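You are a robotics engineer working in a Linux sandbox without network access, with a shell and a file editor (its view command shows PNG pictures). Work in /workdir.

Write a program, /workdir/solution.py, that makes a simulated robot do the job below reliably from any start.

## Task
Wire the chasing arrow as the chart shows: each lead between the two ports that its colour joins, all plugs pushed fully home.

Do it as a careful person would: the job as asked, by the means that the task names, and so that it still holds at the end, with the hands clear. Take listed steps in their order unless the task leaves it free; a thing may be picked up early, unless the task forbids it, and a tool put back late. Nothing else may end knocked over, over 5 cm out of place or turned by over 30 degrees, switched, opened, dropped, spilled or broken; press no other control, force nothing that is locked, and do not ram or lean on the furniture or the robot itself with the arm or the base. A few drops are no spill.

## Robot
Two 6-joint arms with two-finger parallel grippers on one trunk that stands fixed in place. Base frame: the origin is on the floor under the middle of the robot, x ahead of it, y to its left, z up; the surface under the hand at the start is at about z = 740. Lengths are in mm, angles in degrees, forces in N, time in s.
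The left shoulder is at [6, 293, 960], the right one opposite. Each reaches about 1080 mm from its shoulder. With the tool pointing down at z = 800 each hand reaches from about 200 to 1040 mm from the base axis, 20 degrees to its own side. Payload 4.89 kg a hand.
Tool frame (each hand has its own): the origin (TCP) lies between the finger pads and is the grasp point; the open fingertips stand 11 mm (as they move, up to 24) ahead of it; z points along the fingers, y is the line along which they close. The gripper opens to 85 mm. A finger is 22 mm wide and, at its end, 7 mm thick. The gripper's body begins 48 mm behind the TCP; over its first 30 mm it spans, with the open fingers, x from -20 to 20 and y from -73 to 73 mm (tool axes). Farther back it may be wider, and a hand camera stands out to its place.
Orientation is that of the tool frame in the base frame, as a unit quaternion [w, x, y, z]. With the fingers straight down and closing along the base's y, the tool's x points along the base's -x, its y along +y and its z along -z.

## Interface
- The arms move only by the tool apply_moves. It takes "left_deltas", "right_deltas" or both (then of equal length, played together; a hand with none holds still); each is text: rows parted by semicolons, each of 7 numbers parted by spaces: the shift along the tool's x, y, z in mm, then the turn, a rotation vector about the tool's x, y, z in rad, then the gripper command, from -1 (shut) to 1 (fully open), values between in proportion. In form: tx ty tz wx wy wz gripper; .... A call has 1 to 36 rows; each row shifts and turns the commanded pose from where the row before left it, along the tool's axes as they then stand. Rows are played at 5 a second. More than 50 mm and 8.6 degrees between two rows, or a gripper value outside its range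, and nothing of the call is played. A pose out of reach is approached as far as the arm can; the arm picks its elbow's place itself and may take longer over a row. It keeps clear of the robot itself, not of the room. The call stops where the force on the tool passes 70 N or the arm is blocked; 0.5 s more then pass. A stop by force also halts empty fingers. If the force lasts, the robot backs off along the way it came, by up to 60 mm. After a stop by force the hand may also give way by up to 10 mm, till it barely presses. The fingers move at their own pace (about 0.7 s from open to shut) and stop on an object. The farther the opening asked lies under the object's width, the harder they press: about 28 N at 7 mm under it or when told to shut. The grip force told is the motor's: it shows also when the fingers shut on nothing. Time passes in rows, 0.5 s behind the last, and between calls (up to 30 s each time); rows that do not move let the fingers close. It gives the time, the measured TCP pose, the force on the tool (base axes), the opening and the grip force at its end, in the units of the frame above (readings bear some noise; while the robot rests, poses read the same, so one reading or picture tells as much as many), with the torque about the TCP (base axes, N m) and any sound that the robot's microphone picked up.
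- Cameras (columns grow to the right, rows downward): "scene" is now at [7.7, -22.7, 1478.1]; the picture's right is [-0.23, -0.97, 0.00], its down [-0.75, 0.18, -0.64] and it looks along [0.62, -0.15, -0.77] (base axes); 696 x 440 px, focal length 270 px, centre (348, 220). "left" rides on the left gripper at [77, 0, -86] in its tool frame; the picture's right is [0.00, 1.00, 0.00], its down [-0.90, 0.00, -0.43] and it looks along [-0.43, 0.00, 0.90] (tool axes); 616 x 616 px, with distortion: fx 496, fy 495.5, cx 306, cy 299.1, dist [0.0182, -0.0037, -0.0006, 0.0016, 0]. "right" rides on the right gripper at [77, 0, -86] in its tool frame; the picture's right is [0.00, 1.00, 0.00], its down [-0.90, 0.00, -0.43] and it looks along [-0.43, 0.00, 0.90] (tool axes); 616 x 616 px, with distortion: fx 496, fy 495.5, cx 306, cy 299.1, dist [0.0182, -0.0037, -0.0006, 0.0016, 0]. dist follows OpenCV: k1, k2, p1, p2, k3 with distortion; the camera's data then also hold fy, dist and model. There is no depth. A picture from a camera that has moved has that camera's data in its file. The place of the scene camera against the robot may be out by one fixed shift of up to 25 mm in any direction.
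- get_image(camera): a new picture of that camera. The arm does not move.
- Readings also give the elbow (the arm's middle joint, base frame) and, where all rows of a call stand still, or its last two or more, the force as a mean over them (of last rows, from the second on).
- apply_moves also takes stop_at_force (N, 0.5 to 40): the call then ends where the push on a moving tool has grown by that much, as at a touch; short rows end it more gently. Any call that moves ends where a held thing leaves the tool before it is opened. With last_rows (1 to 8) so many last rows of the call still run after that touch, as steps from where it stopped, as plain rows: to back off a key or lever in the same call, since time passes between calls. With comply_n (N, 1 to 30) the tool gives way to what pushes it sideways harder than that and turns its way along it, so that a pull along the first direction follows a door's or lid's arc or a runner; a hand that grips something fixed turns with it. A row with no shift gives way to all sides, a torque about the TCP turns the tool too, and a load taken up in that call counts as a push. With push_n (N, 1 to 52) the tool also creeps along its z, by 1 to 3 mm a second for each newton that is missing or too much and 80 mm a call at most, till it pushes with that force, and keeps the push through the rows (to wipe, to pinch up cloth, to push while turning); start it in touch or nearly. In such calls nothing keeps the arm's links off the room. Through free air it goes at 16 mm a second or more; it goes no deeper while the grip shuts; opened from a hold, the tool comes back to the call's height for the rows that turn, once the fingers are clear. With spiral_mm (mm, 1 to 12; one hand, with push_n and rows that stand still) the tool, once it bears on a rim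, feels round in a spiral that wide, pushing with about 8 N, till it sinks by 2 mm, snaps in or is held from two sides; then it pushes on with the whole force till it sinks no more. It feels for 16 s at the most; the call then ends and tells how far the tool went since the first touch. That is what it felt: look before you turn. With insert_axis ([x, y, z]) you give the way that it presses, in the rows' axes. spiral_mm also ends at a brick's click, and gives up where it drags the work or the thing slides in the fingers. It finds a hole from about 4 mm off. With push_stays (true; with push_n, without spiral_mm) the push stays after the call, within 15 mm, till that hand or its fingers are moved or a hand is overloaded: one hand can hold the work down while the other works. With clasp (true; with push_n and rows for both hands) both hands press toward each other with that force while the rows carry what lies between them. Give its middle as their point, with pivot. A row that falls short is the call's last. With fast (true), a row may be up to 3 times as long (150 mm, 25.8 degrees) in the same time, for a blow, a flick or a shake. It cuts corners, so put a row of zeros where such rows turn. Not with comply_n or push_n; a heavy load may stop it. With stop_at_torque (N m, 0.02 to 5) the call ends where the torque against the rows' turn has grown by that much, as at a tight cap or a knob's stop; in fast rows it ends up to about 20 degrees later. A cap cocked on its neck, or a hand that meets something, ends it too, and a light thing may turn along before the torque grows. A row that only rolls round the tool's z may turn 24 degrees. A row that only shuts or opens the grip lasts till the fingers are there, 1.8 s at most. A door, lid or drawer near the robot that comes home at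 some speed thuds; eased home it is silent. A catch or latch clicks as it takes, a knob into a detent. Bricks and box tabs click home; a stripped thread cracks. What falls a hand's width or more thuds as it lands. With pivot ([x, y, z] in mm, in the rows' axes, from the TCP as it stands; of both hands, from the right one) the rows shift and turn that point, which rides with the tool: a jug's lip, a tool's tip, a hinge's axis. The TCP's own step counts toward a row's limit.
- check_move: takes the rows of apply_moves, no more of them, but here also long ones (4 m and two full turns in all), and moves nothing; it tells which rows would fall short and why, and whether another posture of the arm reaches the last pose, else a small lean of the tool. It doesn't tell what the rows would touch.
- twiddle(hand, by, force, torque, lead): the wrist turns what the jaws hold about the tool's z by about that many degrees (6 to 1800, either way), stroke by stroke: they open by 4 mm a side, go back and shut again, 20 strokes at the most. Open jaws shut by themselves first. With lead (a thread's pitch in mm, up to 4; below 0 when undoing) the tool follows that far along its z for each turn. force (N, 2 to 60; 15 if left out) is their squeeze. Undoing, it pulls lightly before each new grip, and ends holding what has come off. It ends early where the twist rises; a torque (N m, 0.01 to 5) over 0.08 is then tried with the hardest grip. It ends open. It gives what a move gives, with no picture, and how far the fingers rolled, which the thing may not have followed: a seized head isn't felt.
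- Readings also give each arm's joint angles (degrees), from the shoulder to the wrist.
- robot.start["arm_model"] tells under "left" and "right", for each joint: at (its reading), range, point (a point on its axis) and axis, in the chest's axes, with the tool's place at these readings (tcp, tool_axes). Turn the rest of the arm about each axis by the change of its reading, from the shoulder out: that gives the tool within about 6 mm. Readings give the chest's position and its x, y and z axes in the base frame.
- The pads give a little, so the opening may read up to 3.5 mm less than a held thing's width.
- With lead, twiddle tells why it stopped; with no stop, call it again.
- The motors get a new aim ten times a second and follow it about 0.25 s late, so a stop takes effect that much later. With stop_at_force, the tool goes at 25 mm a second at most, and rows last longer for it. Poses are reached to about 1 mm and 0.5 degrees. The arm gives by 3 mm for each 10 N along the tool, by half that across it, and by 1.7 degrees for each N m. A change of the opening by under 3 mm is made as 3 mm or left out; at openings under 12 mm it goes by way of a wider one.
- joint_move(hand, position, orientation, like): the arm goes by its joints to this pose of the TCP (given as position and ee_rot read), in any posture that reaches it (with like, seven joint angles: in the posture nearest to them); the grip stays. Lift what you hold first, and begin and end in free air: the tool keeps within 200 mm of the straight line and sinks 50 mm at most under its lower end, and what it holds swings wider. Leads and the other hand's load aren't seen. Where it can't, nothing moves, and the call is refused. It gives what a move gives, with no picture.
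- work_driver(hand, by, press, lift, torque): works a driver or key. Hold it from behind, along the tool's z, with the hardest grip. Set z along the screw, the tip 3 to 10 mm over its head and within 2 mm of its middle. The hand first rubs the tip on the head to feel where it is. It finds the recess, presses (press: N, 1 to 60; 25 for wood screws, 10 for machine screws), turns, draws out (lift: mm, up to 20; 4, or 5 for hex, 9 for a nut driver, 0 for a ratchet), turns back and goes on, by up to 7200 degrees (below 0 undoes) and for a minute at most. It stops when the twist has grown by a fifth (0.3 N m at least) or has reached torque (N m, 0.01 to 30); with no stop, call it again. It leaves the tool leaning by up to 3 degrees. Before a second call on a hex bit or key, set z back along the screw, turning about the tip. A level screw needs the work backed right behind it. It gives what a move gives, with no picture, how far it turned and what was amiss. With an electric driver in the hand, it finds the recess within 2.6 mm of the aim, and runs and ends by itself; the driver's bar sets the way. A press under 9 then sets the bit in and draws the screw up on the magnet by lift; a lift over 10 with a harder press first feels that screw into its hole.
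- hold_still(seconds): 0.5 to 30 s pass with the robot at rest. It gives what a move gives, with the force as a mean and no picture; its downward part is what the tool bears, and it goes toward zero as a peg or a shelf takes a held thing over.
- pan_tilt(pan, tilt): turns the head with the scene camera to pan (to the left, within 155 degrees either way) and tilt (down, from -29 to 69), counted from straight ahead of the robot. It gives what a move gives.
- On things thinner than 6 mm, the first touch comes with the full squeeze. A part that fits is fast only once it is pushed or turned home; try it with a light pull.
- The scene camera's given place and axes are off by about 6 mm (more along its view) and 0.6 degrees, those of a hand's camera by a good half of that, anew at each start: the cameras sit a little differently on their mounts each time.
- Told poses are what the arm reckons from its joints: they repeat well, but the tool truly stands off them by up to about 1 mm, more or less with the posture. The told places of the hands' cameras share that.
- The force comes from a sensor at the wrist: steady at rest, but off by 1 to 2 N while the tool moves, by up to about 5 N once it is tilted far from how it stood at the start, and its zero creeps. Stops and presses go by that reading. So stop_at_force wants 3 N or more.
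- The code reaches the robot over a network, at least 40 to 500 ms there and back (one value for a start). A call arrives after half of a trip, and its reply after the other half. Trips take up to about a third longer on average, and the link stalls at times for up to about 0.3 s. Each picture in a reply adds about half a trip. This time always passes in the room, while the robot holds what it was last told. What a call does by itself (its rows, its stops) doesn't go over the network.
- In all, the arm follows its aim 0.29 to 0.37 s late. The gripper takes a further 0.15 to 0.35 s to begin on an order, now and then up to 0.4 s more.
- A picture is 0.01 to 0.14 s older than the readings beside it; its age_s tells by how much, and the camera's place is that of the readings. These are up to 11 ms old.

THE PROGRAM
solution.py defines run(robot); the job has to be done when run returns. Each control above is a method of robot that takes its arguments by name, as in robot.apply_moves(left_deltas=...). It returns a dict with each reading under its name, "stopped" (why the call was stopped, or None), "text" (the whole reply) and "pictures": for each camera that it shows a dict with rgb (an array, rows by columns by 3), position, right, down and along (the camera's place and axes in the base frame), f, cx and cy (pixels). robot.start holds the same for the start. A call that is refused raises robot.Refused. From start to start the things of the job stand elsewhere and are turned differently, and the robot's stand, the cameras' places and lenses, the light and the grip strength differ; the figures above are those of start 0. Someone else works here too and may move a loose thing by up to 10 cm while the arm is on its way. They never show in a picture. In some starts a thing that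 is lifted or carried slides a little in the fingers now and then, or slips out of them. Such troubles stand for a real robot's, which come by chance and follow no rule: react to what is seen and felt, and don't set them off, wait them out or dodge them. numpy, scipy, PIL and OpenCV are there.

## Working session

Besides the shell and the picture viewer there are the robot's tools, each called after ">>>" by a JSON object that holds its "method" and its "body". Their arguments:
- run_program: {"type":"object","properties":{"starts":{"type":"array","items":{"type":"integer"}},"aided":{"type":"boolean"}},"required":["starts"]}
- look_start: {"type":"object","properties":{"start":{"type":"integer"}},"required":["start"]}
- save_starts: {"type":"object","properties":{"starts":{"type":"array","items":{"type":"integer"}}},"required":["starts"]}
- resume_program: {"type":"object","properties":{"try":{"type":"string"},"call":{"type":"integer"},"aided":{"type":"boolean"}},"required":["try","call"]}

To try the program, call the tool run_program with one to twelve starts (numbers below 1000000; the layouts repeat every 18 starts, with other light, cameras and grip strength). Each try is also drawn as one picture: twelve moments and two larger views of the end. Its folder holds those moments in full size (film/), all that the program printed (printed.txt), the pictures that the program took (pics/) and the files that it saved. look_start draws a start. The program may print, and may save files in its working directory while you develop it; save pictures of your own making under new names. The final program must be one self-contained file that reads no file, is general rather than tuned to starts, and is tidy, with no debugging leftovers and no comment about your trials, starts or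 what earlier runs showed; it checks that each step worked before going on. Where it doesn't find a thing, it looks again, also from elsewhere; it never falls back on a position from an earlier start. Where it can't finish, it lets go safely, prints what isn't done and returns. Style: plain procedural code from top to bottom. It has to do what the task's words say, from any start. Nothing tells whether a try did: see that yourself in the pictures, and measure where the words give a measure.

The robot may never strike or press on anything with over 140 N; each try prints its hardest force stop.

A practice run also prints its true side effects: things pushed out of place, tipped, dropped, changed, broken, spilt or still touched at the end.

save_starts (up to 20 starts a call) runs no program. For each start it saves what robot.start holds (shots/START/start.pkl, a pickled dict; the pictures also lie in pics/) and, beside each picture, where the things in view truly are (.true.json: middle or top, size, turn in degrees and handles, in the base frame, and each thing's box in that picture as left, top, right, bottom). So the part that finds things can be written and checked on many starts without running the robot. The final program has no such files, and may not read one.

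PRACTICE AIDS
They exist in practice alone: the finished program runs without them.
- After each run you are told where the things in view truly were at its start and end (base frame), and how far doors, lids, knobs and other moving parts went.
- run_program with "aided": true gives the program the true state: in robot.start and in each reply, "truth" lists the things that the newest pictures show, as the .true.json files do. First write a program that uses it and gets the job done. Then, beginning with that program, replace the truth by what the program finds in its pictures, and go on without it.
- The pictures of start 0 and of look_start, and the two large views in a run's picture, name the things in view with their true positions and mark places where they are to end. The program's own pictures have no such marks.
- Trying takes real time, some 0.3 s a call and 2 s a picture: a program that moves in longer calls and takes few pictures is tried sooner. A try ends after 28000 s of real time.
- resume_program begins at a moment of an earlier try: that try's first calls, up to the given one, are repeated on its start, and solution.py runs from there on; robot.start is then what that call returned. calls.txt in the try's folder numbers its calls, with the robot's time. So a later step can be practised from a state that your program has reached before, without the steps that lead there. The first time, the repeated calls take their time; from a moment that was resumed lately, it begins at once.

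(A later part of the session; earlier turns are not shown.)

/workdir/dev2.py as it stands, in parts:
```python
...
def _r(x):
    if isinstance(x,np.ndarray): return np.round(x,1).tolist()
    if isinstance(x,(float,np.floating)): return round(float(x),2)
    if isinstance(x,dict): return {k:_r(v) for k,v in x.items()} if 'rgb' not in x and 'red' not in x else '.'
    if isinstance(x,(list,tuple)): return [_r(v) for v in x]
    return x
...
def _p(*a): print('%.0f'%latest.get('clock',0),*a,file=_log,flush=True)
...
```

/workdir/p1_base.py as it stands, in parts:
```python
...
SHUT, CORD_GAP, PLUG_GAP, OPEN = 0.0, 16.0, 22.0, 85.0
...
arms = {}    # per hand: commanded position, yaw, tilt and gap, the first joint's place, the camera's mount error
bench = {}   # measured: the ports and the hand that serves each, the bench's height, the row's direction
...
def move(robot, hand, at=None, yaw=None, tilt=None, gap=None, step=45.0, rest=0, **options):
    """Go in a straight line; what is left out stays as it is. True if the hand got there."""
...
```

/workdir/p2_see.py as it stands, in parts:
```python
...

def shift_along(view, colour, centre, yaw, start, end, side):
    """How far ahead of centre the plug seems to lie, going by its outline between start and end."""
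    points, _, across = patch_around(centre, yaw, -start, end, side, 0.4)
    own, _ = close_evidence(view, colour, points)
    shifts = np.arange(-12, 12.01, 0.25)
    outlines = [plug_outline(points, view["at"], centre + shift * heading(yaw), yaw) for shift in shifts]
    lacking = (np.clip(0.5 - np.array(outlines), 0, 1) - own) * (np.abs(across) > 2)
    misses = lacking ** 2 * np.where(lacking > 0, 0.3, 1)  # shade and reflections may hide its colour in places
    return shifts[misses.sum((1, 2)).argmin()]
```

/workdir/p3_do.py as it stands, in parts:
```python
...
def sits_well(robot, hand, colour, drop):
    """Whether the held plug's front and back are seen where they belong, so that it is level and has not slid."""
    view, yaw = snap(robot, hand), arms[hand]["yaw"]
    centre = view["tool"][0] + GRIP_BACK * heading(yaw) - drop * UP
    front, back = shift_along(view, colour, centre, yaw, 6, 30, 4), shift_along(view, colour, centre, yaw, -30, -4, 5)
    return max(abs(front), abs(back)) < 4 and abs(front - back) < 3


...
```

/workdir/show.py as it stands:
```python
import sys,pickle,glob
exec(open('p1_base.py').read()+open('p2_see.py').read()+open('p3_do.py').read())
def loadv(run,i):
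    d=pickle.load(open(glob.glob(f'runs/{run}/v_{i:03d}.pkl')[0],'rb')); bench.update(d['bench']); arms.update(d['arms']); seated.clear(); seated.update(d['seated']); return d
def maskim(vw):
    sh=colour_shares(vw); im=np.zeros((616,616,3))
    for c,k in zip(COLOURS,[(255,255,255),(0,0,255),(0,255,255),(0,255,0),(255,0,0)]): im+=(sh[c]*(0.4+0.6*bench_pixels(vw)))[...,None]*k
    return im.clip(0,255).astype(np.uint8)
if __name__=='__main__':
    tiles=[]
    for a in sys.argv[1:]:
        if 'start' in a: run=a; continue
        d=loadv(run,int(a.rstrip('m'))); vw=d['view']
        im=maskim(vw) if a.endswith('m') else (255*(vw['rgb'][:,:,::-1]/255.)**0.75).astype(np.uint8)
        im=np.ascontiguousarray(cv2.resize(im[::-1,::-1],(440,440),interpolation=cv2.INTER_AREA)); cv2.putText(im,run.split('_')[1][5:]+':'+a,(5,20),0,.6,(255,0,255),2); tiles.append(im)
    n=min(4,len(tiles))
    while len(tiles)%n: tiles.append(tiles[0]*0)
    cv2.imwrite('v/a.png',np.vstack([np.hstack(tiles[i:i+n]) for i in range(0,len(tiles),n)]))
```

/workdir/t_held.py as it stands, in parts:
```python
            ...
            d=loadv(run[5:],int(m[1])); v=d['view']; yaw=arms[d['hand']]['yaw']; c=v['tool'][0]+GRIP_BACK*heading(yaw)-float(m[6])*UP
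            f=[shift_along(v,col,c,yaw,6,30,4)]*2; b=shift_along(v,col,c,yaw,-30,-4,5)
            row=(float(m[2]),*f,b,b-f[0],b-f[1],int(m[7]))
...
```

```bash
cd /workdir && python3 - <<'EOF'
s=open('p2_see.py').read()
def rep(a,b,n=1):
    global s
    assert s.count(a)==n,(a,s.count(a))
    s=s.replace(a,b)
rep('''def shift_along(view, colour, centre, yaw, start, end, side):
    """How far ahead of centre the plug seems to lie, going by its outline between start and end."""''',
'''def shift_along(view, colour, centre, yaw, start, end, side, hole_weight=1.0):
    """How far ahead of centre the plug seems to lie, going by its outline between start and end."""''')
rep('''np.where(lacking > 0, 0.3, 1)  # shade and reflections may hide its colour in places''','''np.where(lacking > 0, hole_weight, 1)''')
open('p2_see.py','w').write(s)
s=open('p3_do.py').read()
rep('''    front, back = shift_along(view, colour, centre, yaw, 6, 30, 4), shift_along(view, colour, centre, yaw, -30, -4, 5)
    return max(abs(front), abs(back)) < 4 and abs(front - back) < 3
''','''    front = shift_along(view, colour, centre, yaw, 6, 30, 4, 0.3)  # shade between the fingers may hide the colour
    back = shift_along(view, colour, centre, yaw, -30, -4, 5) - 1  # the cone's root is wider than its outline
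    return max(abs(front), abs(back)) < 4 and abs(front - back) < 2.4
''')
open('p3_do.py','w').write(s)
EOF
sed -i 's/f=\[shift_along(v,col,c,yaw,6,30,4)\]/f=[shift_along(v,col,c,yaw,6,30,4,0.3)]/' t_held.py && python3 t_held.py '023_*' '024_*' | cut -c1-200
cat runs/024_start2015/log.txt | tail -16 | cut -c1-170
```

```text
blue 48 oldf -12.0..2.0 (-0.8) | f.3 -1.5..2.2 (0.2) | f.15 -1.5..2.2 (0.2) | b -0.5..3.2 (1.5) | b-f.3 0.0..2.2 (1.2) | b-f.15 0.0..2.2 (1.2)
green 35 oldf -1.5..1.8 (0.0) | f.3 -1.5..2.0 (0.2) | f.15 -1.5..2.0 (0.2) | b 0.0..3.2 (1.2) | b-f.3 0.5..2.5 (1.2) | b-f.15 0.5..2.5 (1.2)
red 36 oldf -1.2..2.5 (0.5) | f.3 -1.2..2.8 (0.6) | f.15 -1.2..2.8 (0.6) | b -0.2..3.2 (1.2) | b-f.3 -0.2..1.5 (0.5) | b-f.15 -0.2..1.5 (0.5)
yellow 36 oldf -1.0..2.0 (0.2) | f.3 -1.0..2.2 (0.2) | f.15 -1.0..2.2 (0.2) | b -0.5..3.0 (1.1) | b-f.3 0.0..1.5 (0.8) | b-f.15 0.0..1.5 (0.8)
black 37 oldf -1.5..1.0 (-0.8) | f.3 -1.5..1.0 (-0.5) | f.15 -1.5..1.0 (-0.5) | b 0.5..2.8 (1.5) | b-f.3 1.8..3.0 (2.0) | b-f.15 1.8..3.0 (2.0)
('runs/024_start2015', '19', 'blue', (-1.0, np.float64(-1.0), np.float64(-1.0), np.float64(-0.25), np.float64(0.75), np.float64(0.75), 94))
('runs/024_start50003', '17', 'blue', (-0.75, np.float64(-0.5), np.float64(-0.5), np.float64(0.0), np.float64(0.5), np.float64(0.5), 94))
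('runs/024_start50003', '39', 'blue', (0.0, np.float64(0.0), np.float64(0.0), np.float64(4.75), np.float64(4.75), np.float64(4.75), 75))
566    #316 left STOP: None | heard snap [796.1, 205.1, 789.7] F [-9.3, -0.2, 2.1] gap 11.9 26.8 []
574 #320 v57 press True snap depth 0.8 F [5, 9, 14, 16, 22]
578 #324 v58 look_at_port ('IN', 'black') -1.41 true [801.0, 205.0, 768.0] -90.0 90 port [815.0, 205.3, 768.1]
581 #326 v59 look_at_port ('OUT', 'black') -0.95 true [801.0, 345.0, 768.0] -90.0 90 port [814.7, 345.1, 768.3]
583 #328 v60 look_at_port ('IN', 'black') -0.63 true [801.0, 205.0, 768.0] -90.0 90 port [815.0, 205.3, 768.1]
590 #332 v60 take left s=SQ True tip 24.1 gap 11.9 F 27.1
598 #338 v60 press True None depth 0.7 F [7, 13, 17, 20, 26]
602 #342 v61 look_at_port ('IN', 'black') -0.77 true [801.0, 205.0, 768.0] -90.0 90 port [815.0, 205.3, 768.1]
604 #344 v62 look_at_port ('1', 'red') -0.8 true [801.0, 150.0, 768.0] -90.0 90 port [814.8, 150.5, 768.3]
605 #346 v63 look_at_port ('2', 'yellow') -0.52 true [801.0, 114.0, 768.0] -90.0 90 port [814.6, 114.5, 768.4]
607 #348 v64 look_at_port ('3', 'green') -0.62 true [801.0, 78.0, 768.0] -90.0 90 port [814.5, 78.6, 768.7]
608 #350 v65 look_at_port ('4', 'blue') -0.6 true [801.0, 42.0, 768.0] -90.0 90 port [814.6, 42.6, 768.6]
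612 #353 v66 look_at_port ('A', 'green') 0.28 true [801.0, -105.0, 768.0] -90.0 90 port [813.7, -104.4, 768.2]
614 #355 v67 look_at_port ('B', 'red') -0.23 true [801.0, -165.0, 768.0] -90.0 90 port [813.8, -164.3, 768.3]
615 #357 v68 look_at_port ('C', 'blue') 0.86 true [801.0, -225.0, 767.0] -90.0 93 port [813.9, -224.2, 768.2]
617 #359 v69 look_at_port ('D', 'yellow') 0.17 true [801.0, -285.0, 768.0] -90.0 90 port [814.1, -284.1, 767.9]
```

```bash
cd /workdir && cat > dev3.py <<'EOF'

# ================= injected troubles
import random
_k=[0]; _rng=random.Random()
def _drop(robot,hand):
    move(robot,hand,gap=PLUG_GAP,rest=3); move(robot,hand,gap=SHUT,rest=3)
_insert=insert
def insert(robot,hand,seat):
    if not _k[0]: _rng.seed(int(bench['ports']['IN'][0]*1000))
    _k[0]+=1; r=_rng.random()
    if r<0.3 and _k[0]<16:
        _p('   INJECT drop at port'); _drop(robot,hand); return False
    if r<0.55 and _k[0]<16:
        a=_rng.random()*6.28; e=np.array([0,np.cos(a),np.sin(a)])*_rng.choice([2,3,4.5])
        _p('   INJECT offset',_r(e)); move(robot,hand,arms[hand]['at']+e); return _insert(robot,hand,seat+e)
    return _insert(robot,hand,seat)
_carry=carry
def carry(robot,hand,point,yaw,height):
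    if 0<_k[0]<16 and _rng.random()<0.12:
        s=_rng.random(); a=arms[hand]
        _carry(robot,hand,a['at']+(point-a['at'])*s,a['yaw']+(yaw-a['yaw'])*s,height)
        _p('   INJECT drop in carry %.2f'%s); _drop(robot,hand); return False
    return _carry(robot,hand,point,yaw,height)
EOF
cat p1_base.py p2_see.py p3_do.py dev2.py dev3.py > solution.py && python3 -c "import solution"; rm -f log.txt
```

```text
(no output)
```

>>> {"method": "run_program", "body": {"starts": [100,101,102,103,104,105,106,107], "aided": true}}

```text
start 100: the program ran to its end; ended at 968 s after 497 calls; force stops 0; side effects: none; picture: runs/025_start100/film.png
truly, at the start (base frame, mm): yellow lead middle [523.0, -107.0, 742.0]; yellow plug middle [540.0, 138.0, 746.0], turned 14.0 degrees; yellow plug middle [501.0, -356.0, 746.0], turned -177.0 degrees; blue lead middle [650.0, -259.0, 742.0]; blue plug middle [669.0, -5.0, 746.0], turned 0.0 degrees; blue plug middle [637.0, -513.0, 746.0], turned 176.0 degrees; red lead middle [645.0, -102.0, 743.0]; red plug middle [618.0, 150.0, 746.0], turned 8.0 degrees; red plug middle [681.0, -353.0, 746.0], turned 179.0 degrees; green lead middle [529.0, -112.0, 743.0]; green plug middle [501.0, 142.0, 746.0], turned 7.0 degrees; green plug middle [567.0, -365.0, 746.0], turned -173.0 degrees; black lead middle [497.0, 225.0, 742.0]; black plug middle [571.0, 295.0, 746.0], turned -73.0 degrees; black plug middle [598.0, 209.0, 746.0], turned -73.0 degrees; wiring chart middle [896.0, 110.0, 873.0], turned -91.0 degrees
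truly, at the end (base frame, mm): yellow lead middle [620.0, -185.0, 758.0]; yellow plug middle [701.0, 14.0, 768.0], turned -90.0 degrees; yellow plug middle [701.0, -385.0, 768.0], turned -90.0 degrees; blue lead middle [588.0, -170.0, 750.0]; blue plug middle [701.0, -58.0, 768.0], turned -90.0 degrees; blue plug middle [701.0, -325.0, 768.0], turned -90.0 degrees; red lead middle [591.0, -114.0, 752.0]; red plug middle [701.0, 50.0, 768.0], turned -90.0 degrees; red plug middle [701.0, -265.0, 768.0], turned -90.0 degrees; green lead middle [571.0, -112.0, 753.0]; green plug middle [701.0, -22.0, 768.0], turned -90.0 degrees; green plug middle [701.0, -205.0, 768.0], turned -90.0 degrees; black lead middle [615.0, 175.0, 756.0]; black plug middle [701.0, 245.0, 769.0], turned -90.0 degrees; black plug middle [701.0, 105.0, 768.0], turned -90.0 degrees
All ten plugs are home, as the chart shows.
end 967.7 calls 497 10

start 101: the program ran to its end; ended at 816 s after 445 calls; force stops 0; side effects: none; picture: runs/025_start101/film.png
truly, at the start (base frame, mm): yellow lead middle [462.0, -13.0, 742.0]; yellow plug middle [446.0, 243.0, 746.0], turned 4.0 degrees; yellow plug middle [478.0, -269.0, 746.0], turned -177.0 degrees; blue lead middle [652.0, -54.0, 743.0]; blue plug middle [633.0, 201.0, 746.0], turned 0.0 degrees; blue plug middle [667.0, -308.0, 746.0], turned 179.0 degrees; red lead middle [546.0, -112.0, 742.0]; red plug middle [534.0, 143.0, 746.0], turned 3.0 degrees; red plug middle [559.0, -368.0, 746.0], turned -178.0 degrees; green lead middle [655.0, -140.0, 742.0]; green plug middle [704.0, 106.0, 746.0], turned -23.0 degrees; green plug middle [652.0, -395.0, 746.0], turned -180.0 degrees; black lead middle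 [534.0, 323.0, 742.0]; black plug middle [633.0, 345.0, 746.0], turned -104.0 degrees; black plug middle [612.0, 258.0, 746.0], turned -104.0 degrees; wiring chart middle [889.0, 150.0, 873.0], turned -90.0 degrees
truly, at the end (base frame, mm): yellow lead middle [620.0, -136.0, 760.0]; yellow plug middle [701.0, 64.0, 768.0], turned -90.0 degrees; yellow plug middle [701.0, -335.0, 768.0], turned -90.0 degrees; blue lead middle [581.0, -139.0, 751.0]; blue plug middle [701.0, -8.0, 768.0], turned -90.0 degrees; blue plug middle [701.0, -275.0, 768.0], turned -90.0 degrees; red lead middle [590.0, -56.0, 754.0]; red plug middle [701.0, 100.0, 768.0], turned -90.0 degrees; red plug middle [701.0, -215.0, 768.0], turned -91.0 degrees; green lead middle [575.0, -47.0, 750.0]; green plug middle [701.0, 28.0, 768.0], turned -90.0 degrees; green plug middle [701.0, -155.0, 768.0], turned -90.0 degrees; black lead middle [615.0, 225.0, 754.0]; black plug middle [701.0, 295.0, 768.0], turned -90.0 degrees; black plug middle [701.0, 155.0, 768.0], turned -90.0 degrees
All ten plugs are home, as the chart shows.
end 816.2 calls 445 10

start 102: the program ran to its end; ended at 1145 s after 661 calls; force stops 0; side effects: none; picture: runs/025_start102/film.png
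truly, at the start (base frame, mm): yellow lead middle [469.0, -59.0, 742.0]; yellow plug middle [436.0, 195.0, 746.0], turned 8.0 degrees; yellow plug middle [502.0, -313.0, 746.0], turned -173.0 degrees; blue lead middle [561.0, -159.0, 742.0]; blue plug middle [569.0, 97.0, 746.0], turned -1.0 degrees; blue plug middle [555.0, -415.0, 746.0], turned 178.0 degrees; red lead middle [695.0, -56.0, 742.0]; red plug middle [672.0, 199.0, 746.0], turned 6.0 degrees; red plug middle [719.0, -311.0, 746.0], turned -175.0 degrees; green lead middle [724.0, -207.0, 742.0]; green plug middle [699.0, 48.0, 746.0], turned 5.0 degrees; green plug middle [747.0, -462.0, 746.0], turned -175.0 degrees; black lead middle [571.0, 275.0, 742.0]; black plug middle [643.0, 347.0, 746.0], turned -71.0 degrees; black plug middle [672.0, 262.0, 746.0], turned -71.0 degrees; wiring chart middle [950.0, 150.0, 873.0], turned -90.0 degrees
truly, at the end (base frame, mm): yellow lead middle [670.0, -136.0, 759.0]; yellow plug middle [751.0, 64.0, 768.0], turned -90.0 degrees; yellow plug middle [751.0, -335.0, 768.0], turned -90.0 degrees; blue lead middle [631.0, -140.0, 751.0]; blue plug middle [751.0, -8.0, 768.0], turned -90.0 degrees; blue plug middle [751.0, -275.0, 768.0], turned -90.0 degrees; red lead middle [666.0, -40.0, 753.0]; red plug middle [751.0, 100.0, 769.0], turned -91.0 degrees; red plug middle [751.0, -215.0, 768.0], turned -91.0 degrees; green lead middle [625.0, -64.0, 750.0]; green plug middle [751.0, 28.0, 768.0], turned -90.0 degrees; green plug middle [751.0, -155.0, 768.0], turned -90.0 degrees; black lead middle [665.0, 225.0, 754.0]; black plug middle [751.0, 295.0, 768.0], turned -90.0 degrees
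All ten plugs are home, as the chart shows.
end 1144.9 calls 661 10

start 103: the program ran to its end; ended at 1180 s after 604 calls; force stops 0; side effects: none; picture: runs/025_start103/film.png
truly, at the start (base frame, mm): yellow lead middle [603.0, -111.0, 742.0]; yellow plug middle [613.0, 145.0, 746.0], turned -2.0 degrees; yellow plug middle [593.0, -367.0, 746.0], turned 178.0 degrees; blue lead middle [811.0, -345.0, 742.0]; blue plug middle [836.0, -90.0, 746.0], turned -4.0 degrees; blue plug middle [791.0, -600.0, 746.0], turned 175.0 degrees; red lead middle [808.0, -292.0, 743.0]; red plug middle [742.0, -48.0, 746.0], turned 6.0 degrees; red plug middle [848.0, -537.0, 746.0], turned 170.0 degrees; green lead middle [775.0, -234.0, 743.0]; green plug middle [806.0, 18.0, 746.0], turned 6.0 degrees; green plug middle [720.0, -484.0, 746.0], turned 171.0 degrees; black lead middle [624.0, 207.0, 742.0]; black plug middle [723.0, 232.0, 746.0], turned -102.0 degrees; black plug middle [704.0, 144.0, 746.0], turned -102.0 degrees
truly, at the end (base frame, mm): yellow lead middle [767.0, -235.0, 758.0]; yellow plug middle [851.0, -36.0, 768.0], turned -89.0 degrees; yellow plug middle [851.0, -435.0, 768.0], turned -91.0 degrees; blue lead middle [747.0, -241.0, 755.0]; blue plug middle [851.0, -108.0, 769.0], turned -90.0 degrees; blue plug middle [851.0, -375.0, 768.0], turned -90.0 degrees; red lead middle [744.0, -165.0, 750.0]; red plug middle [851.0, 0.0, 768.0], turned -90.0 degrees; red plug middle [851.0, -315.0, 768.0], turned -90.0 degrees; green lead middle [724.0, -172.0, 750.0]; green plug middle [851.0, -72.0, 768.0], turned -90.0 degrees; green plug middle [851.0, -255.0, 768.0], turned -89.0 degrees; black lead middle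 [765.0, 125.0, 754.0]; black plug middle [851.0, 55.0, 768.0], turned -90.0 degrees
All ten plugs are home, as the chart shows.
end 1179.8 calls 604 10

start 104: the program ran to its end; ended at 1062 s after 601 calls; force stops 0; side effects: none; picture: runs/025_start104/film.png
truly, at the start (base frame, mm): yellow lead middle [567.0, -208.0, 743.0]; yellow plug middle [515.0, 42.0, 746.0], turned 5.0 degrees; yellow plug middle [605.0, -461.0, 746.0], turned -171.0 degrees; blue lead middle [480.0, -145.0, 742.0]; blue plug middle [471.0, 111.0, 746.0], turned 3.0 degrees; blue plug middle [491.0, -401.0, 746.0], turned -178.0 degrees; red lead middle [570.0, -54.0, 742.0]; red plug middle [631.0, 194.0, 746.0], turned -12.0 degrees; red plug middle [513.0, -303.0, 746.0], turned 175.0 degrees; green lead middle [607.0, -45.0, 743.0]; green plug middle [558.0, 196.0, 746.0], turned -10.0 degrees; green plug middle [677.0, -288.0, 746.0], turned -165.0 degrees; black lead middle [527.0, 325.0, 742.0]; black plug middle [618.0, 369.0, 746.0], turned -91.0 degrees; black plug middle [617.0, 279.0, 746.0], turned -91.0 degrees; wiring chart middle [889.0, 150.0, 873.0], turned -90.0 degrees
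truly, at the end (base frame, mm): yellow lead middle [620.0, -137.0, 758.0]; yellow plug middle [701.0, 64.0, 769.0], turned -89.0 degrees; yellow plug middle [701.0, -335.0, 768.0], turned -90.0 degrees; blue lead middle [581.0, -144.0, 753.0]; blue plug middle [701.0, -8.0, 768.0], turned -90.0 degrees; blue plug middle [701.0, -275.0, 768.0], turned -90.0 degrees; red lead middle [591.0, -56.0, 750.0]; red plug middle [701.0, 100.0, 768.0], turned -90.0 degrees; red plug middle [701.0, -215.0, 768.0], turned -90.0 degrees; green lead middle [573.0, -56.0, 751.0]; green plug middle [701.0, 28.0, 768.0], turned -90.0 degrees; green plug middle [701.0, -155.0, 768.0], turned -90.0 degrees; black lead middle [615.0, 225.0, 756.0]
All ten plugs are home, as the chart shows.
end 1061.7 calls 601 10

start 105: the program ran to its end; ended at 809 s after 454 calls; force stops 0; side effects: none; picture: runs/025_start105/film.png
truly, at the start (base frame, mm): yellow lead middle [462.0, -268.0, 742.0]; yellow plug middle [420.0, -15.0, 746.0], turned 10.0 degrees; yellow plug middle [504.0, -520.0, 746.0], turned -171.0 degrees; blue lead middle [644.0, -383.0, 744.0]; blue plug middle [658.0, -133.0, 749.0], turned 11.0 degrees; blue plug middle [638.0, -636.0, 746.0], turned 179.0 degrees; red lead middle [612.0, -294.0, 743.0]; red plug middle [577.0, -44.0, 746.0], turned 2.0 degrees; red plug middle [674.0, -540.0, 746.0], turned -171.0 degrees; green lead middle [621.0, -294.0, 742.0]; green plug middle [667.0, -42.0, 746.0], turned -11.0 degrees; green plug middle [577.0, -547.0, 746.0], turned 173.0 degrees; black lead middle [556.0, 51.0, 742.0]; black plug middle [643.0, 103.0, 746.0], turned -86.0 degrees; black plug middle [650.0, 13.0, 746.0],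 turned -86.0 degrees; wiring chart middle [896.0, -15.0, 873.0], turned -90.0 degrees
truly, at the end (base frame, mm): yellow lead middle [620.0, -286.0, 761.0]; yellow plug middle [701.0, -86.0, 768.0], turned -90.0 degrees; yellow plug middle [701.0, -485.0, 768.0], turned -90.0 degrees; blue lead middle [581.0, -296.0, 752.0]; blue plug middle [701.0, -158.0, 768.0], turned -90.0 degrees; blue plug middle [701.0, -425.0, 768.0], turned -90.0 degrees; red lead middle [589.0, -207.0, 753.0]; red plug middle [701.0, -50.0, 768.0], turned 82.0 degrees; red plug middle [701.0, -365.0, 768.0], turned 101.0 degrees; green lead middle [574.0, -225.0, 751.0]; green plug middle [701.0, -122.0, 767.0], turned -90.0 degrees; green plug middle [701.0, -305.0, 768.0], turned -90.0 degrees; black lead middle [615.0, 75.0, 755.0]; black plug middle [701.0, 145.0, 768.0], turned -90.0 degrees; black plug middle [701.0, 5.0, 768.0], turned -89.0 degrees
All ten plugs are home, as the chart shows.
end 808.8 calls 454 10

start 106: the program ran to its end; ended at 839 s after 415 calls; force stops 0; side effects: none; picture: runs/025_start106/film.png
truly, at the start (base frame, mm): yellow lead middle [449.0, -176.0, 742.0]; yellow plug middle [459.0, 80.0, 746.0], turned -2.0 degrees; yellow plug middle [439.0, -432.0, 746.0], turned 178.0 degrees; blue lead middle [531.0, -230.0, 742.0]; blue plug middle [562.0, 24.0, 746.0], turned -6.0 degrees; blue plug middle [502.0, -485.0, 746.0], turned 173.0 degrees; red lead middle [614.0, -113.0, 742.0]; red plug middle [650.0, 141.0, 746.0], turned -7.0 degrees; red plug middle [576.0, -366.0, 746.0], turned 170.0 degrees; green lead middle [622.0, -225.0, 742.0]; green plug middle [679.0, 25.0, 746.0], turned -14.0 degrees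; green plug middle [561.0, -474.0, 746.0], turned 162.0 degrees; black lead middle [490.0, 128.0, 742.0]; black plug middle [547.0, 196.0, 746.0], turned -55.0 degrees; black plug middle [598.0, 122.0, 746.0], turned -55.0 degrees; wiring chart middle [890.0, 103.0, 873.0], turned -90.0 degrees
truly, at the end (base frame, mm): yellow lead middle [620.0, -186.0, 761.0]; yellow plug middle [701.0, 14.0, 768.0], turned -90.0 degrees; yellow plug middle [701.0, -385.0, 768.0], turned -90.0 degrees; blue lead middle [581.0, -190.0, 751.0]; blue plug middle [701.0, -58.0, 768.0], turned -89.0 degrees; blue plug middle [701.0, -325.0, 768.0], turned -90.0 degrees; red lead middle [590.0, -106.0, 751.0]; red plug middle [701.0, 50.0, 768.0], turned -90.0 degrees; red plug middle [701.0, -265.0, 768.0], turned -90.0 degrees; green lead middle [572.0, -116.0, 752.0]; green plug middle [701.0, -22.0, 769.0], turned -90.0 degrees; green plug middle [701.0, -205.0, 768.0], turned -90.0 degrees; black lead middle [618.0, 190.0, 754.0]; black plug middle [701.0, 245.0, 768.0], turned -90.0 degrees; black plug middle [701.0, 105.0, 768.0], turned -90.0 degrees
All ten plugs are home, as the chart shows.
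end 838.4 calls 415 10

start 107: the program ran to its end; ended at 921 s after 538 calls; force stops 0; side effects: none; picture: runs/025_start107/film.png
truly, at the start (base frame, mm): yellow lead middle [576.0, -103.0, 742.0]; yellow plug middle [559.0, 153.0, 746.0], turned 4.0 degrees; yellow plug middle [595.0, -358.0, 746.0], turned -176.0 degrees; blue lead middle [767.0, -166.0, 742.0]; blue plug middle [747.0, 83.0, 746.0], turned -7.0 degrees; blue plug middle [787.0, -411.0, 746.0], turned 164.0 degrees; red lead middle [672.0, 8.0, 742.0]; red plug middle [663.0, 265.0, 746.0], turned 3.0 degrees; red plug middle [683.0, -248.0, 746.0], turned -178.0 degrees; green lead middle [776.0, -39.0, 743.0]; green plug middle [765.0, 214.0, 746.0], turned -1.0 degrees; green plug middle [748.0, -287.0, 746.0], turned 163.0 degrees; black lead middle [661.0, 411.0, 742.0]; black plug middle [755.0, 448.0, 746.0], turned -95.0 degrees; black plug middle [748.0, 358.0, 746.0], turned -95.0 degrees; wiring chart middle [993.0, 202.0, 873.0], turned -91.0 degrees
truly, at the end (base frame, mm): yellow lead middle [720.0, -86.0, 761.0]; yellow plug middle [801.0, 114.0, 768.0], turned -90.0 degrees; yellow plug middle [801.0, -285.0, 768.0], turned -90.0 degrees; blue lead middle [688.0, -67.0, 753.0]; blue plug middle [801.0, 42.0, 768.0], turned -90.0 degrees; blue plug middle [801.0, -225.0, 768.0], turned -91.0 degrees; red lead middle [692.0, -14.0, 752.0]; red plug middle [801.0, 150.0, 768.0], turned -90.0 degrees; red plug middle [801.0, -165.0, 769.0], turned -90.0 degrees; green lead middle [673.0, -13.0, 751.0]; green plug middle [801.0, 78.0, 768.0], turned -90.0 degrees; green plug middle [801.0, -105.0, 768.0], turned -90.0 degrees; black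 lead middle [715.0, 276.0, 754.0]
All ten plugs are home, as the chart shows.
end 921.3 calls 538 10
```

```bash
cd /workdir && python3 rep.py '025_*' | grep -v "look_at_port.*None" | grep -v "survey 2 views" | sed -e 's/the force on the tool changed by as much as was asked; the c/F/' | cut -c1-130
```

```text
025_start100 All ten plugs are home, as the chart shows.
end 967.7 calls 497 10 {'SQ': 15, 'B': 2, 'C': 2} gaps -0.96 0.46
  85 #51 v2 rake right K0 tip 1.0 end u -75
  112 #63 v5 rake left K0 tip 0.9 end u -75
  145    INJECT drop at port
  313    INJECT offset [0.0, 0.1, 3.0]
  413    INJECT offset [0.0, -4.5, 0.2]
  414    #213 right STOP: F | heard None [686.6, -210.0, 790.6] F [-0.5, 0.8, -0.2] gap 12.0 28.8 []
  419 #214 v37 press False None depth -8.0 F [0, -1, 0, 0, 0]
  420    #216 right STOP: it sank and bears again, or is held from two sides; the comm | heard None [691.4, -205.3, 788.9] F [0.2,
  476    INJECT drop at port
  626    INJECT drop at port
  690    INJECT drop in carry 0.76
  827    INJECT drop at port
  910    INJECT offset [0.0, 3.1, -3.3]
  911    #461 left STOP: F | heard None [685.3, 249.1, 786.7] F [-0.5, -0.7, -0.5] gap 12.0 28.8 []
  915 #462 v90 press False None depth -9.0 F [0, 0, 0, 0, 0]
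  916    #464 left STOP: it sank and bears again, or is held from two sides; the comm | heard None [690.4, 245.3, 789.7] F [-0.8, 
025_start101 All ten plugs are home, as the chart shows.
end 816.2 calls 445 10 {'B': 1, 'SQ': 13} gaps -0.87 0.36
  80 #52 v2 rake left K0 tip 12.9 end u -75
  105 #65 v5 rake left K0 tip 12.9 end u -75
  131 #77 v8 rake right K0 tip -0.0 end u -75
  184 #104 v14 rake left K0 tip 13.6 end u -75
  209 #116 v17 rake left K0 tip 1.5 end u -75
  242    INJECT offset [0.0, 2.6, 3.7]
  243    #132 left STOP: F | heard None [686.1, -5.2, 794.4] F [0.1, -0.6, 0.7] gap 12.0 39.9 []
  247 #133 v21 press False None depth -9.0 F [-1, 0, -1, -2, 0]
  248    #135 left STOP: it sank and bears again, or is held from two sides; the comm | heard None [691.7, -7.6, 790.9] F [-0.7, -
  297    INJECT drop at port
  332    INJECT drop at port
  364    INJECT drop in carry 0.52
  539    INJECT offset [0.0, 2.4, 3.8]
  540    #291 right STOP: F | heard None [684.8, -211.6, 793.0] F [-1.1, -0.1, -0.4] gap 12.0 39.6 []
  544 #292 v53 press False None depth -10.4 F [1, 1, 0, 1, 1]
  545    #294 right STOP: it sank and bears again, or is held from two sides; the comm | heard None [690.6, -213.2, 789.8] F [-0.7
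  592    INJECT offset [0.0, 1.6, -1.1]
025_start102 All ten plugs are home, as the chart shows.
end 1144.9 calls 661 10 {'SQ': 20, 'B': 4, 'C': 3, 'pin': 2} gaps -0.69 0.13
  86    INJECT drop at port
  119    INJECT offset [0.0, 2.9, 0.6]
  120    #77 right STOP: F | heard None [736.2, -151.5, 790.0] F [-1.4, 0.8, -0.2] gap 12.2 25.7 []
  124 #78 v8 press False None depth -8.5 F [0, 1, 1, 1, 1]
  126    #80 right STOP: it sank and bears again, or is held from two sides; the comm | heard None [741.7, -154.3, 791.2] F [-1.2,
  140 #85 v8 press False None depth -2.0 F [1, 18, 21, 24, 27]
  148    INJECT drop in carry 0.67
  181 #107 v12 rake right K0 tip 0.7 end u -75
  261    INJECT offset [0.0, -1.9, 2.3]
  300    INJECT drop in carry 0.07
  336    INJECT drop at port
  437    INJECT offset [0.0, 0.3, 3.0]
  451 #258 v42 press True None depth 0.4 F [17, 20, 24, 27, 32]
  456 #262 v43 look_at_port ('A', 'green') 3.78 true [748.0, -155.0, 767.0] -90.0 93 port [764.4, -153.8, 768.3]
  472 #273 v44 look_at_port ('A', 'green') 3.36 true [749.0, -155.0, 766.0] -90.0 94 port [764.4, -153.8, 768.3]
  479    INJECT drop at port
  483    #280 right STOP: F | heard None [740.3, -154.3, 789.9] F [-3.2, -0.1, 1.5] gap 12.2 25.4 []
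  484    #281 right STOP: F | heard None [740.2, -154.3, 789.8] F [-1.2, -0.3, 0.2] gap 12.2 25.5 []
  491 #286 v45 look_at_port ('A', 'green') 4.05 true [748.0, -155.0, 767.0] -90.0 93 port [764.4, -153.8, 768.3]
  553 #323 v54 take right s=pin False tip 1.7 gap 11.5 F 0.0
  572 #334 v57 take right s=pin False tip 1.9 gap 11.5 F 0.0
  624    #366 right STOP: F | heard None [748.1, -153.1, 795.9] F [-1.9, -0.5, 1.8] gap 0.0 20.0 []
  631 #369 v65 rake right K0 tip 31.8 end u -17
  648    #380 right STOP: None | heard pop [682.9, -160.4, 804.0] F [-2.1, -0.4, -0.1] gap 2.9 25.4 []
  730    INJECT offset [0.0, 0.6, -2.9]
  777    INJECT offset [0.0, -3.0, -0.3]
  785 #452 v82 press False None depth -6.7 F [2, 2, 2, 11, 30]
  786    #454 right STOP: it sank and bears again, or is held from two sides; the comm | heard None [743.7, -275.0, 788.5] F [-2.1
  882    INJECT drop at port
  912 #521 v97 sits_well [-0.25, 5.25] False true ahead 4.5 side -0.6 drop 16.4 (exp 20.1) tilt 74 dyaw 0
  945 #540 v102 sits_well [0.0, 5.25] False true ahead 5.3 side -0.1 drop 18.0 (exp 21.0) tilt 75 dyaw 1
  1032    INJECT drop in carry 0.04
025_start103 All ten plugs are home, as the chart shows.
end 1179.8 calls 604 10 {'B': 3, 'C': 4, 'SQ': 19} gaps -0.77 0.14
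  160    INJECT drop at port
  385    INJECT drop at port
  454    INJECT drop at port
  491    INJECT drop at port
  558    INJECT drop at port
  592    INJECT drop in carry 0.20
  681    INJECT drop at port
  764    INJECT drop in carry 0.60
  838    INJECT offset [0.0, 1.1, 1.7]
  885    INJECT drop in carry 0.46
  933    INJECT offset [0.0, 1.6, 4.2]
  941 #474 v91 press False None depth -7.6 F [0, 0, 0, 10, 33]
  942    #476 right STOP: it sank and bears again, or is held from two sides; the comm | heard None [841.3, -37.0, 790.2] F [-1.8,
  1049    INJECT drop at port
025_start104 All ten plugs are home, as the chart shows.
end 1061.7 calls 601 10 {'C': 3, 'SQ': 20, 'B': 4} gaps -0.88 0.44
  106    INJECT drop at port
  249    INJECT drop in carry 0.84
  514    INJECT drop in carry 0.63
  577    INJECT drop at port
  603    #337 left STOP: F | heard None [661.7, 78.7, 794.4] F [-1.5, -0.5, -0.1] gap 12.0 31.4 []
  628    #351 left STOP: F | heard None [660.9, 79.9, 797.7] F [-1.2, -0.7, 0.9] gap 12.0 31.6 []
  678    INJECT drop at port
  752    INJECT offset [0.0, -1.5, 2.6]
  802    INJECT offset [0.0, 1.3, 4.3]
  809 #446 v86 press False None depth -8.1 F [2, 1, 1, 13, 32]
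  811    #448 left STOP: it sank and bears again, or is held from two sides; the comm | heard None [691.5, -8.6, 789.1] F [-1.5, -
  868    INJECT offset [0.0, 2.7, 1.3]
  869    #475 left STOP: F | heard None [684.2, 298.1, 789.9] F [-2.2, -0.8, 1.4] gap 12.0 31.9 []
  873 #476 v91 press False None depth -10.3 F [1, 2, 1, 1, 2]
  874    #478 left STOP: it sank and bears again, or is held from two sides; the comm | heard None [689.7, 294.7, 790.4] F [-1.4, 
  914    INJECT drop in carry 0.05
  949    INJECT drop at port
  1007    INJECT drop at port
  1011    #559 left STOP: F | heard None [695.6, 294.2, 788.6] F [-0.8, -0.4, 1.3] gap 12.0 32.1 []
  1012    #560 left STOP: F | heard None [695.6, 294.2, 788.5] F [-0.3, -1.7, 1.8] gap 12.0 31.8 []
  1022 #569 v110 look_at_port ('1', 'red') 1.19 true [700.0, 101.0, 768.0] -91.0 90 port [713.7, 99.5, 768.3]
  1039 #580 v110 press True None depth 0.7 F [11, 16, 19, 25, 28]
025_start105 All ten plugs are home, as the chart shows.
end 808.8 calls 454 10 {'C': 4, 'SQ': 14} gaps -0.56 0.86
  180 #108 v14 survey 4 views, 9/9 plugs, worst 0.82
  229    INJECT drop in carry 0.42
  361    INJECT drop at port
  465    INJECT drop in carry 0.88
  500    INJECT offset [0.0, 1.0, 1.7]
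  595    INJECT offset [0.0, -0.4, 2.0]
  632    INJECT drop in carry 0.05
  718    INJECT offset [0.0, -2.7, -1.2]
  719    #394 left STOP: F | heard None [685.7, 4.6, 788.3] F [-0.7, 1.6, 0.1] gap 12.1 41.9 []
  722 #395 v73 press False None depth -8.7 F [0, 0, 0, 0, 1]
  724    #397 left STOP: it sank and bears again, or is held from two sides; the comm | heard None [690.0, 4.0, 789.6] F [-0.8, -0
  768    INJECT offset [0.0, -0.3, -2.0]
025_start106 All ten plugs are home, as the chart shows.
end 838.4 calls 415 10 {'C': 2, 'B': 4, 'SQ': 11} gaps -0.25 0.45
  438    INJECT drop at port
025_start107 All ten plugs are home, as the chart shows.
end 921.3 calls 538 10 {'B': 3, 'SQ': 17, 'C': 2} gaps -0.5 0.6
  102 #66 v5 rake left K0 tip 1.7 end u -75
  133    INJECT offset [0.0, 2.8, 3.6]
  141 #84 v9 press False None depth -7.7 F [1, 1, 1, 9, 33]
  142    #86 right STOP: it sank and bears again, or is held from two sides; the comm | heard None [791.5, -105.2, 788.1] F [-1.7,
  186    INJECT drop in carry 0.70
  249    INJECT drop at port
  327    INJECT offset [0.0, 3.4, 2.9]
  328    #190 right STOP: F | heard None [783.8, -220.4, 791.8] F [-1.9, -0.8, -0.1] gap 11.8 35.8 []
  332 #191 v31 press False None depth -9.7 F [0, 1, 0, 0, 2]
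  333    #193 right STOP: it sank and bears again, or is held from two sides; the comm | heard None [789.4, -224.2, 789.8] F [-2.5
  408    INJECT drop at port
  510    INJECT drop at port
  584    INJECT drop at port
  708    INJECT offset [0.0, 1.0, 1.7]
  819    INJECT drop at port
  851    INJECT drop at port
```

```bash
cd /workdir && awk '$1>=425 && $1<=660' runs/025_start102/log.txt | grep -v survey | sed -e 's/the force on the tool changed by as much as was asked; the c/F/' | cut -c1-170; echo; grep find_holds runs/025_start101/log.txt | head -7 | cut -c1-170;  grep find_holds runs/025_start100/log.txt | head -3 | cut -c1-170
```

```text
427 #245 v42 take right s=SQ True tip 2.7 gap 12.2 F 26.2
437    INJECT offset [0.0, 0.3, 3.0]
451 #258 v42 press True None depth 0.4 F [17, 20, 24, 27, 32]
456 #262 v43 look_at_port ('A', 'green') 3.78 true [748.0, -155.0, 767.0] -90.0 93 port [764.4, -153.8, 768.3]
463 #266 v43 take right s=SQ True tip 24.4 gap 12.2 F 25.4
465    #268 right STOP: None | heard snap [742.4, -154.5, 789.0] F [-22.2, -3.7, 5.4] gap 12.2 25.7 []
467 #269 v43 press True snap depth -3.3 F [1, 1, 2, 22, 22]
472 #273 v44 look_at_port ('A', 'green') 3.36 true [749.0, -155.0, 766.0] -90.0 94 port [764.4, -153.8, 768.3]
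479 #277 v44 take right s=SQ True tip 25.0 gap 12.2 F 25.8
479    INJECT drop at port
483 #279 v44 clear_spot [-80.0, -294.0]
483    #280 right STOP: F | heard None [740.3, -154.3, 789.9] F [-3.2, -0.1, 1.5] gap 12.2 25.4 []
484    #281 right STOP: F | heard None [740.2, -154.3, 789.8] F [-1.2, -0.3, 0.2] gap 12.2 25.5 []
491 #286 v45 look_at_port ('A', 'green') 4.05 true [748.0, -155.0, 767.0] -90.0 93 port [764.4, -153.8, 768.3]
497 #291 v48 find_holds r green u,v [-14.68, -308.22] yaw 174 m 0.81 cov 0 -> ['B', 'pin', 'K0']
506 #295 v48 take right s=B True tip 2.0 gap 12.2 F 25.3
506 #295 v48 clear_spot [-80.0, -284.0]
506    #296 right STOP: F | heard None [735.1, -151.8, 767.0] F [-2.3, 1.2, 1.7] gap 12.2 25.9 []
519 #304 v51 find_holds r green u,v [-14.61, -307.91] yaw 173 m 0.80 cov 0 -> ['B', 'pin', 'K0']
528 #308 v51 take right s=B True tip 1.5 gap 12.2 F 25.9
528 #308 v51 clear_spot [-80.0, -284.0]
528    #309 right STOP: F | heard None [734.9, -151.5, 767.1] F [-2.1, 1.0, 1.4] gap 11.5 26.0 []
541 #317 v54 find_holds r green u,v [-14.19, -307.51] yaw -176 m 0.81 cov 0 -> ['B', 'pin', 'K0']
553 #323 v54 take right s=pin False tip 1.7 gap 11.5 F 0.0
560 #328 v57 find_holds r green u,v [-14.62, -308.29] yaw 174 m 0.81 cov 0 -> ['B', 'pin', 'K0']
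572 #334 v57 take right s=pin False tip 1.9 gap 11.5 F 0.0
579 #339 v60 find_holds l green u,v [-127.91, -33.47] yaw 69 m 0.97 cov 0 -> ['SQ', 'B', 'B', 'B', 45, 70, 95, 'pin', 260, 285, 310, 'R60', 'R100', 'R140', 'R180']
588 #343 v60 take left s=SQ True tip 2.6 gap 12.2 F 25.2
596 #346 v61 sits_well [0.75, 2.25] True true ahead 6.6 side -0.3 drop 20.7 (exp 20.6) tilt 90 dyaw 0
602    #350 left STOP: None | heard snap [744.8, 28.1, 788.7] F [-11.1, 2.7, 2.0] gap 12.2 25.8 []
610 #354 v61 press True snap depth -0.0 F [7, 11, 17, 20, 25]
614 #358 v62 look_at_port ('3', 'green') 0.09 true [751.0, 28.0, 768.0] -90.0 90 port [764.5, 27.7, 768.2]
621 #363 v65 find_holds r green u,v [-14.89, -308.04] yaw 172 m 0.81 cov 0 -> ['B', 'pin', 'K0']
624    #366 right STOP: F | heard None [748.1, -153.1, 795.9] F [-1.9, -0.5, 1.8] gap 0.0 20.0 []
631 #369 v65 rake right K0 tip 31.8 end u -17
638 #374 v68 find_holds r green u,v [-12.91, -307.56] yaw 1 m 0.91 cov 0 -> ['SQ', 45, 70, 95, 120, 'K0', 'K45', 145, 170, 195, 'R60', 'R100', 'R140', 'R180']
641    #377 right STOP: F | heard None [682.7, -160.2, 764.4] F [-0.7, -0.3, 1.4] gap 16.0 0.4 []
648 #379 v68 take right s=70 True tip 0.2 gap 2.9 F 25.8
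648 #379 v68 clear_spot [-80.0, -288.0]
648    #380 right STOP: None | heard pop [682.9, -160.4, 804.0] F [-2.1, -0.4, -0.1] gap 2.9 25.4 []

62 #44 v2 find_holds l green u,v [-10.83, -49.41] yaw 68 m 0.97 cov 0 -> ['K0', 'K45', 'K80', 'K120', 225, 250, 275, 'R140', 'R180']
87 #57 v5 find_holds l green u,v [-12.81, -48.21] yaw 68 m 0.97 cov 0 -> ['K0', 'K45', 'K80', 'K120', 225, 250, 275, 'R140', 'R180']
113 #70 v8 find_holds r blue u,v [-47.21, -462.84] yaw -91 m 0.97 cov 0 -> ['K0', 'K45', 'K80', 'K120', 335, 360]
138 #82 v11 find_holds r green u,v [-74.0, -543.97] yaw -67 m 0.97 cov 0 -> ['B', 'B', 'B', 'pin', 'R60', 'R100', 'R140', 'R180']
166 #96 v14 find_holds l green u,v [-31.48, -95.17] yaw 76 m 0.97 cov 0 -> ['K0', 'K45', 'K80', 295, 320, 345, 'R100', 'R140', 'R180']
191 #109 v17 find_holds l green u,v [-37.5, -93.47] yaw 80 m 0.97 cov 0 -> ['K0', 'K45', 'K80', 285, 310, 335, 'R140', 'R180']
216 #121 v20 find_holds l blue u,v [-82.93, 44.67] yaw 79 m 0.97 cov 0 -> ['SQ', 'B', 'B', 'B', 45, 70, 95, 'pin', 285, 310, 'R60', 'R100', 'R140', 'R180']
66 #44 v2 find_holds r red u,v [-32.88, -459.67] yaw -90 m 0.97 cov 0 -> ['K0', 'K45', 'K80', 'K120', 230, 255, 280]
93 #56 v5 find_holds l blue u,v [-45.91, -111.59] yaw 89 m 0.97 cov 0 -> ['K0', 'K45', 'K80', 'K120', 'R180']
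120 #68 v8 find_holds r blue u,v [-79.68, -618.11] yaw -82 m 0.97 cov 0 -> ['SQ', 'B', 'B', 'B', 45, 70, 95, 'pin', 'R60', 'R100', 'R140', 'R180']
```

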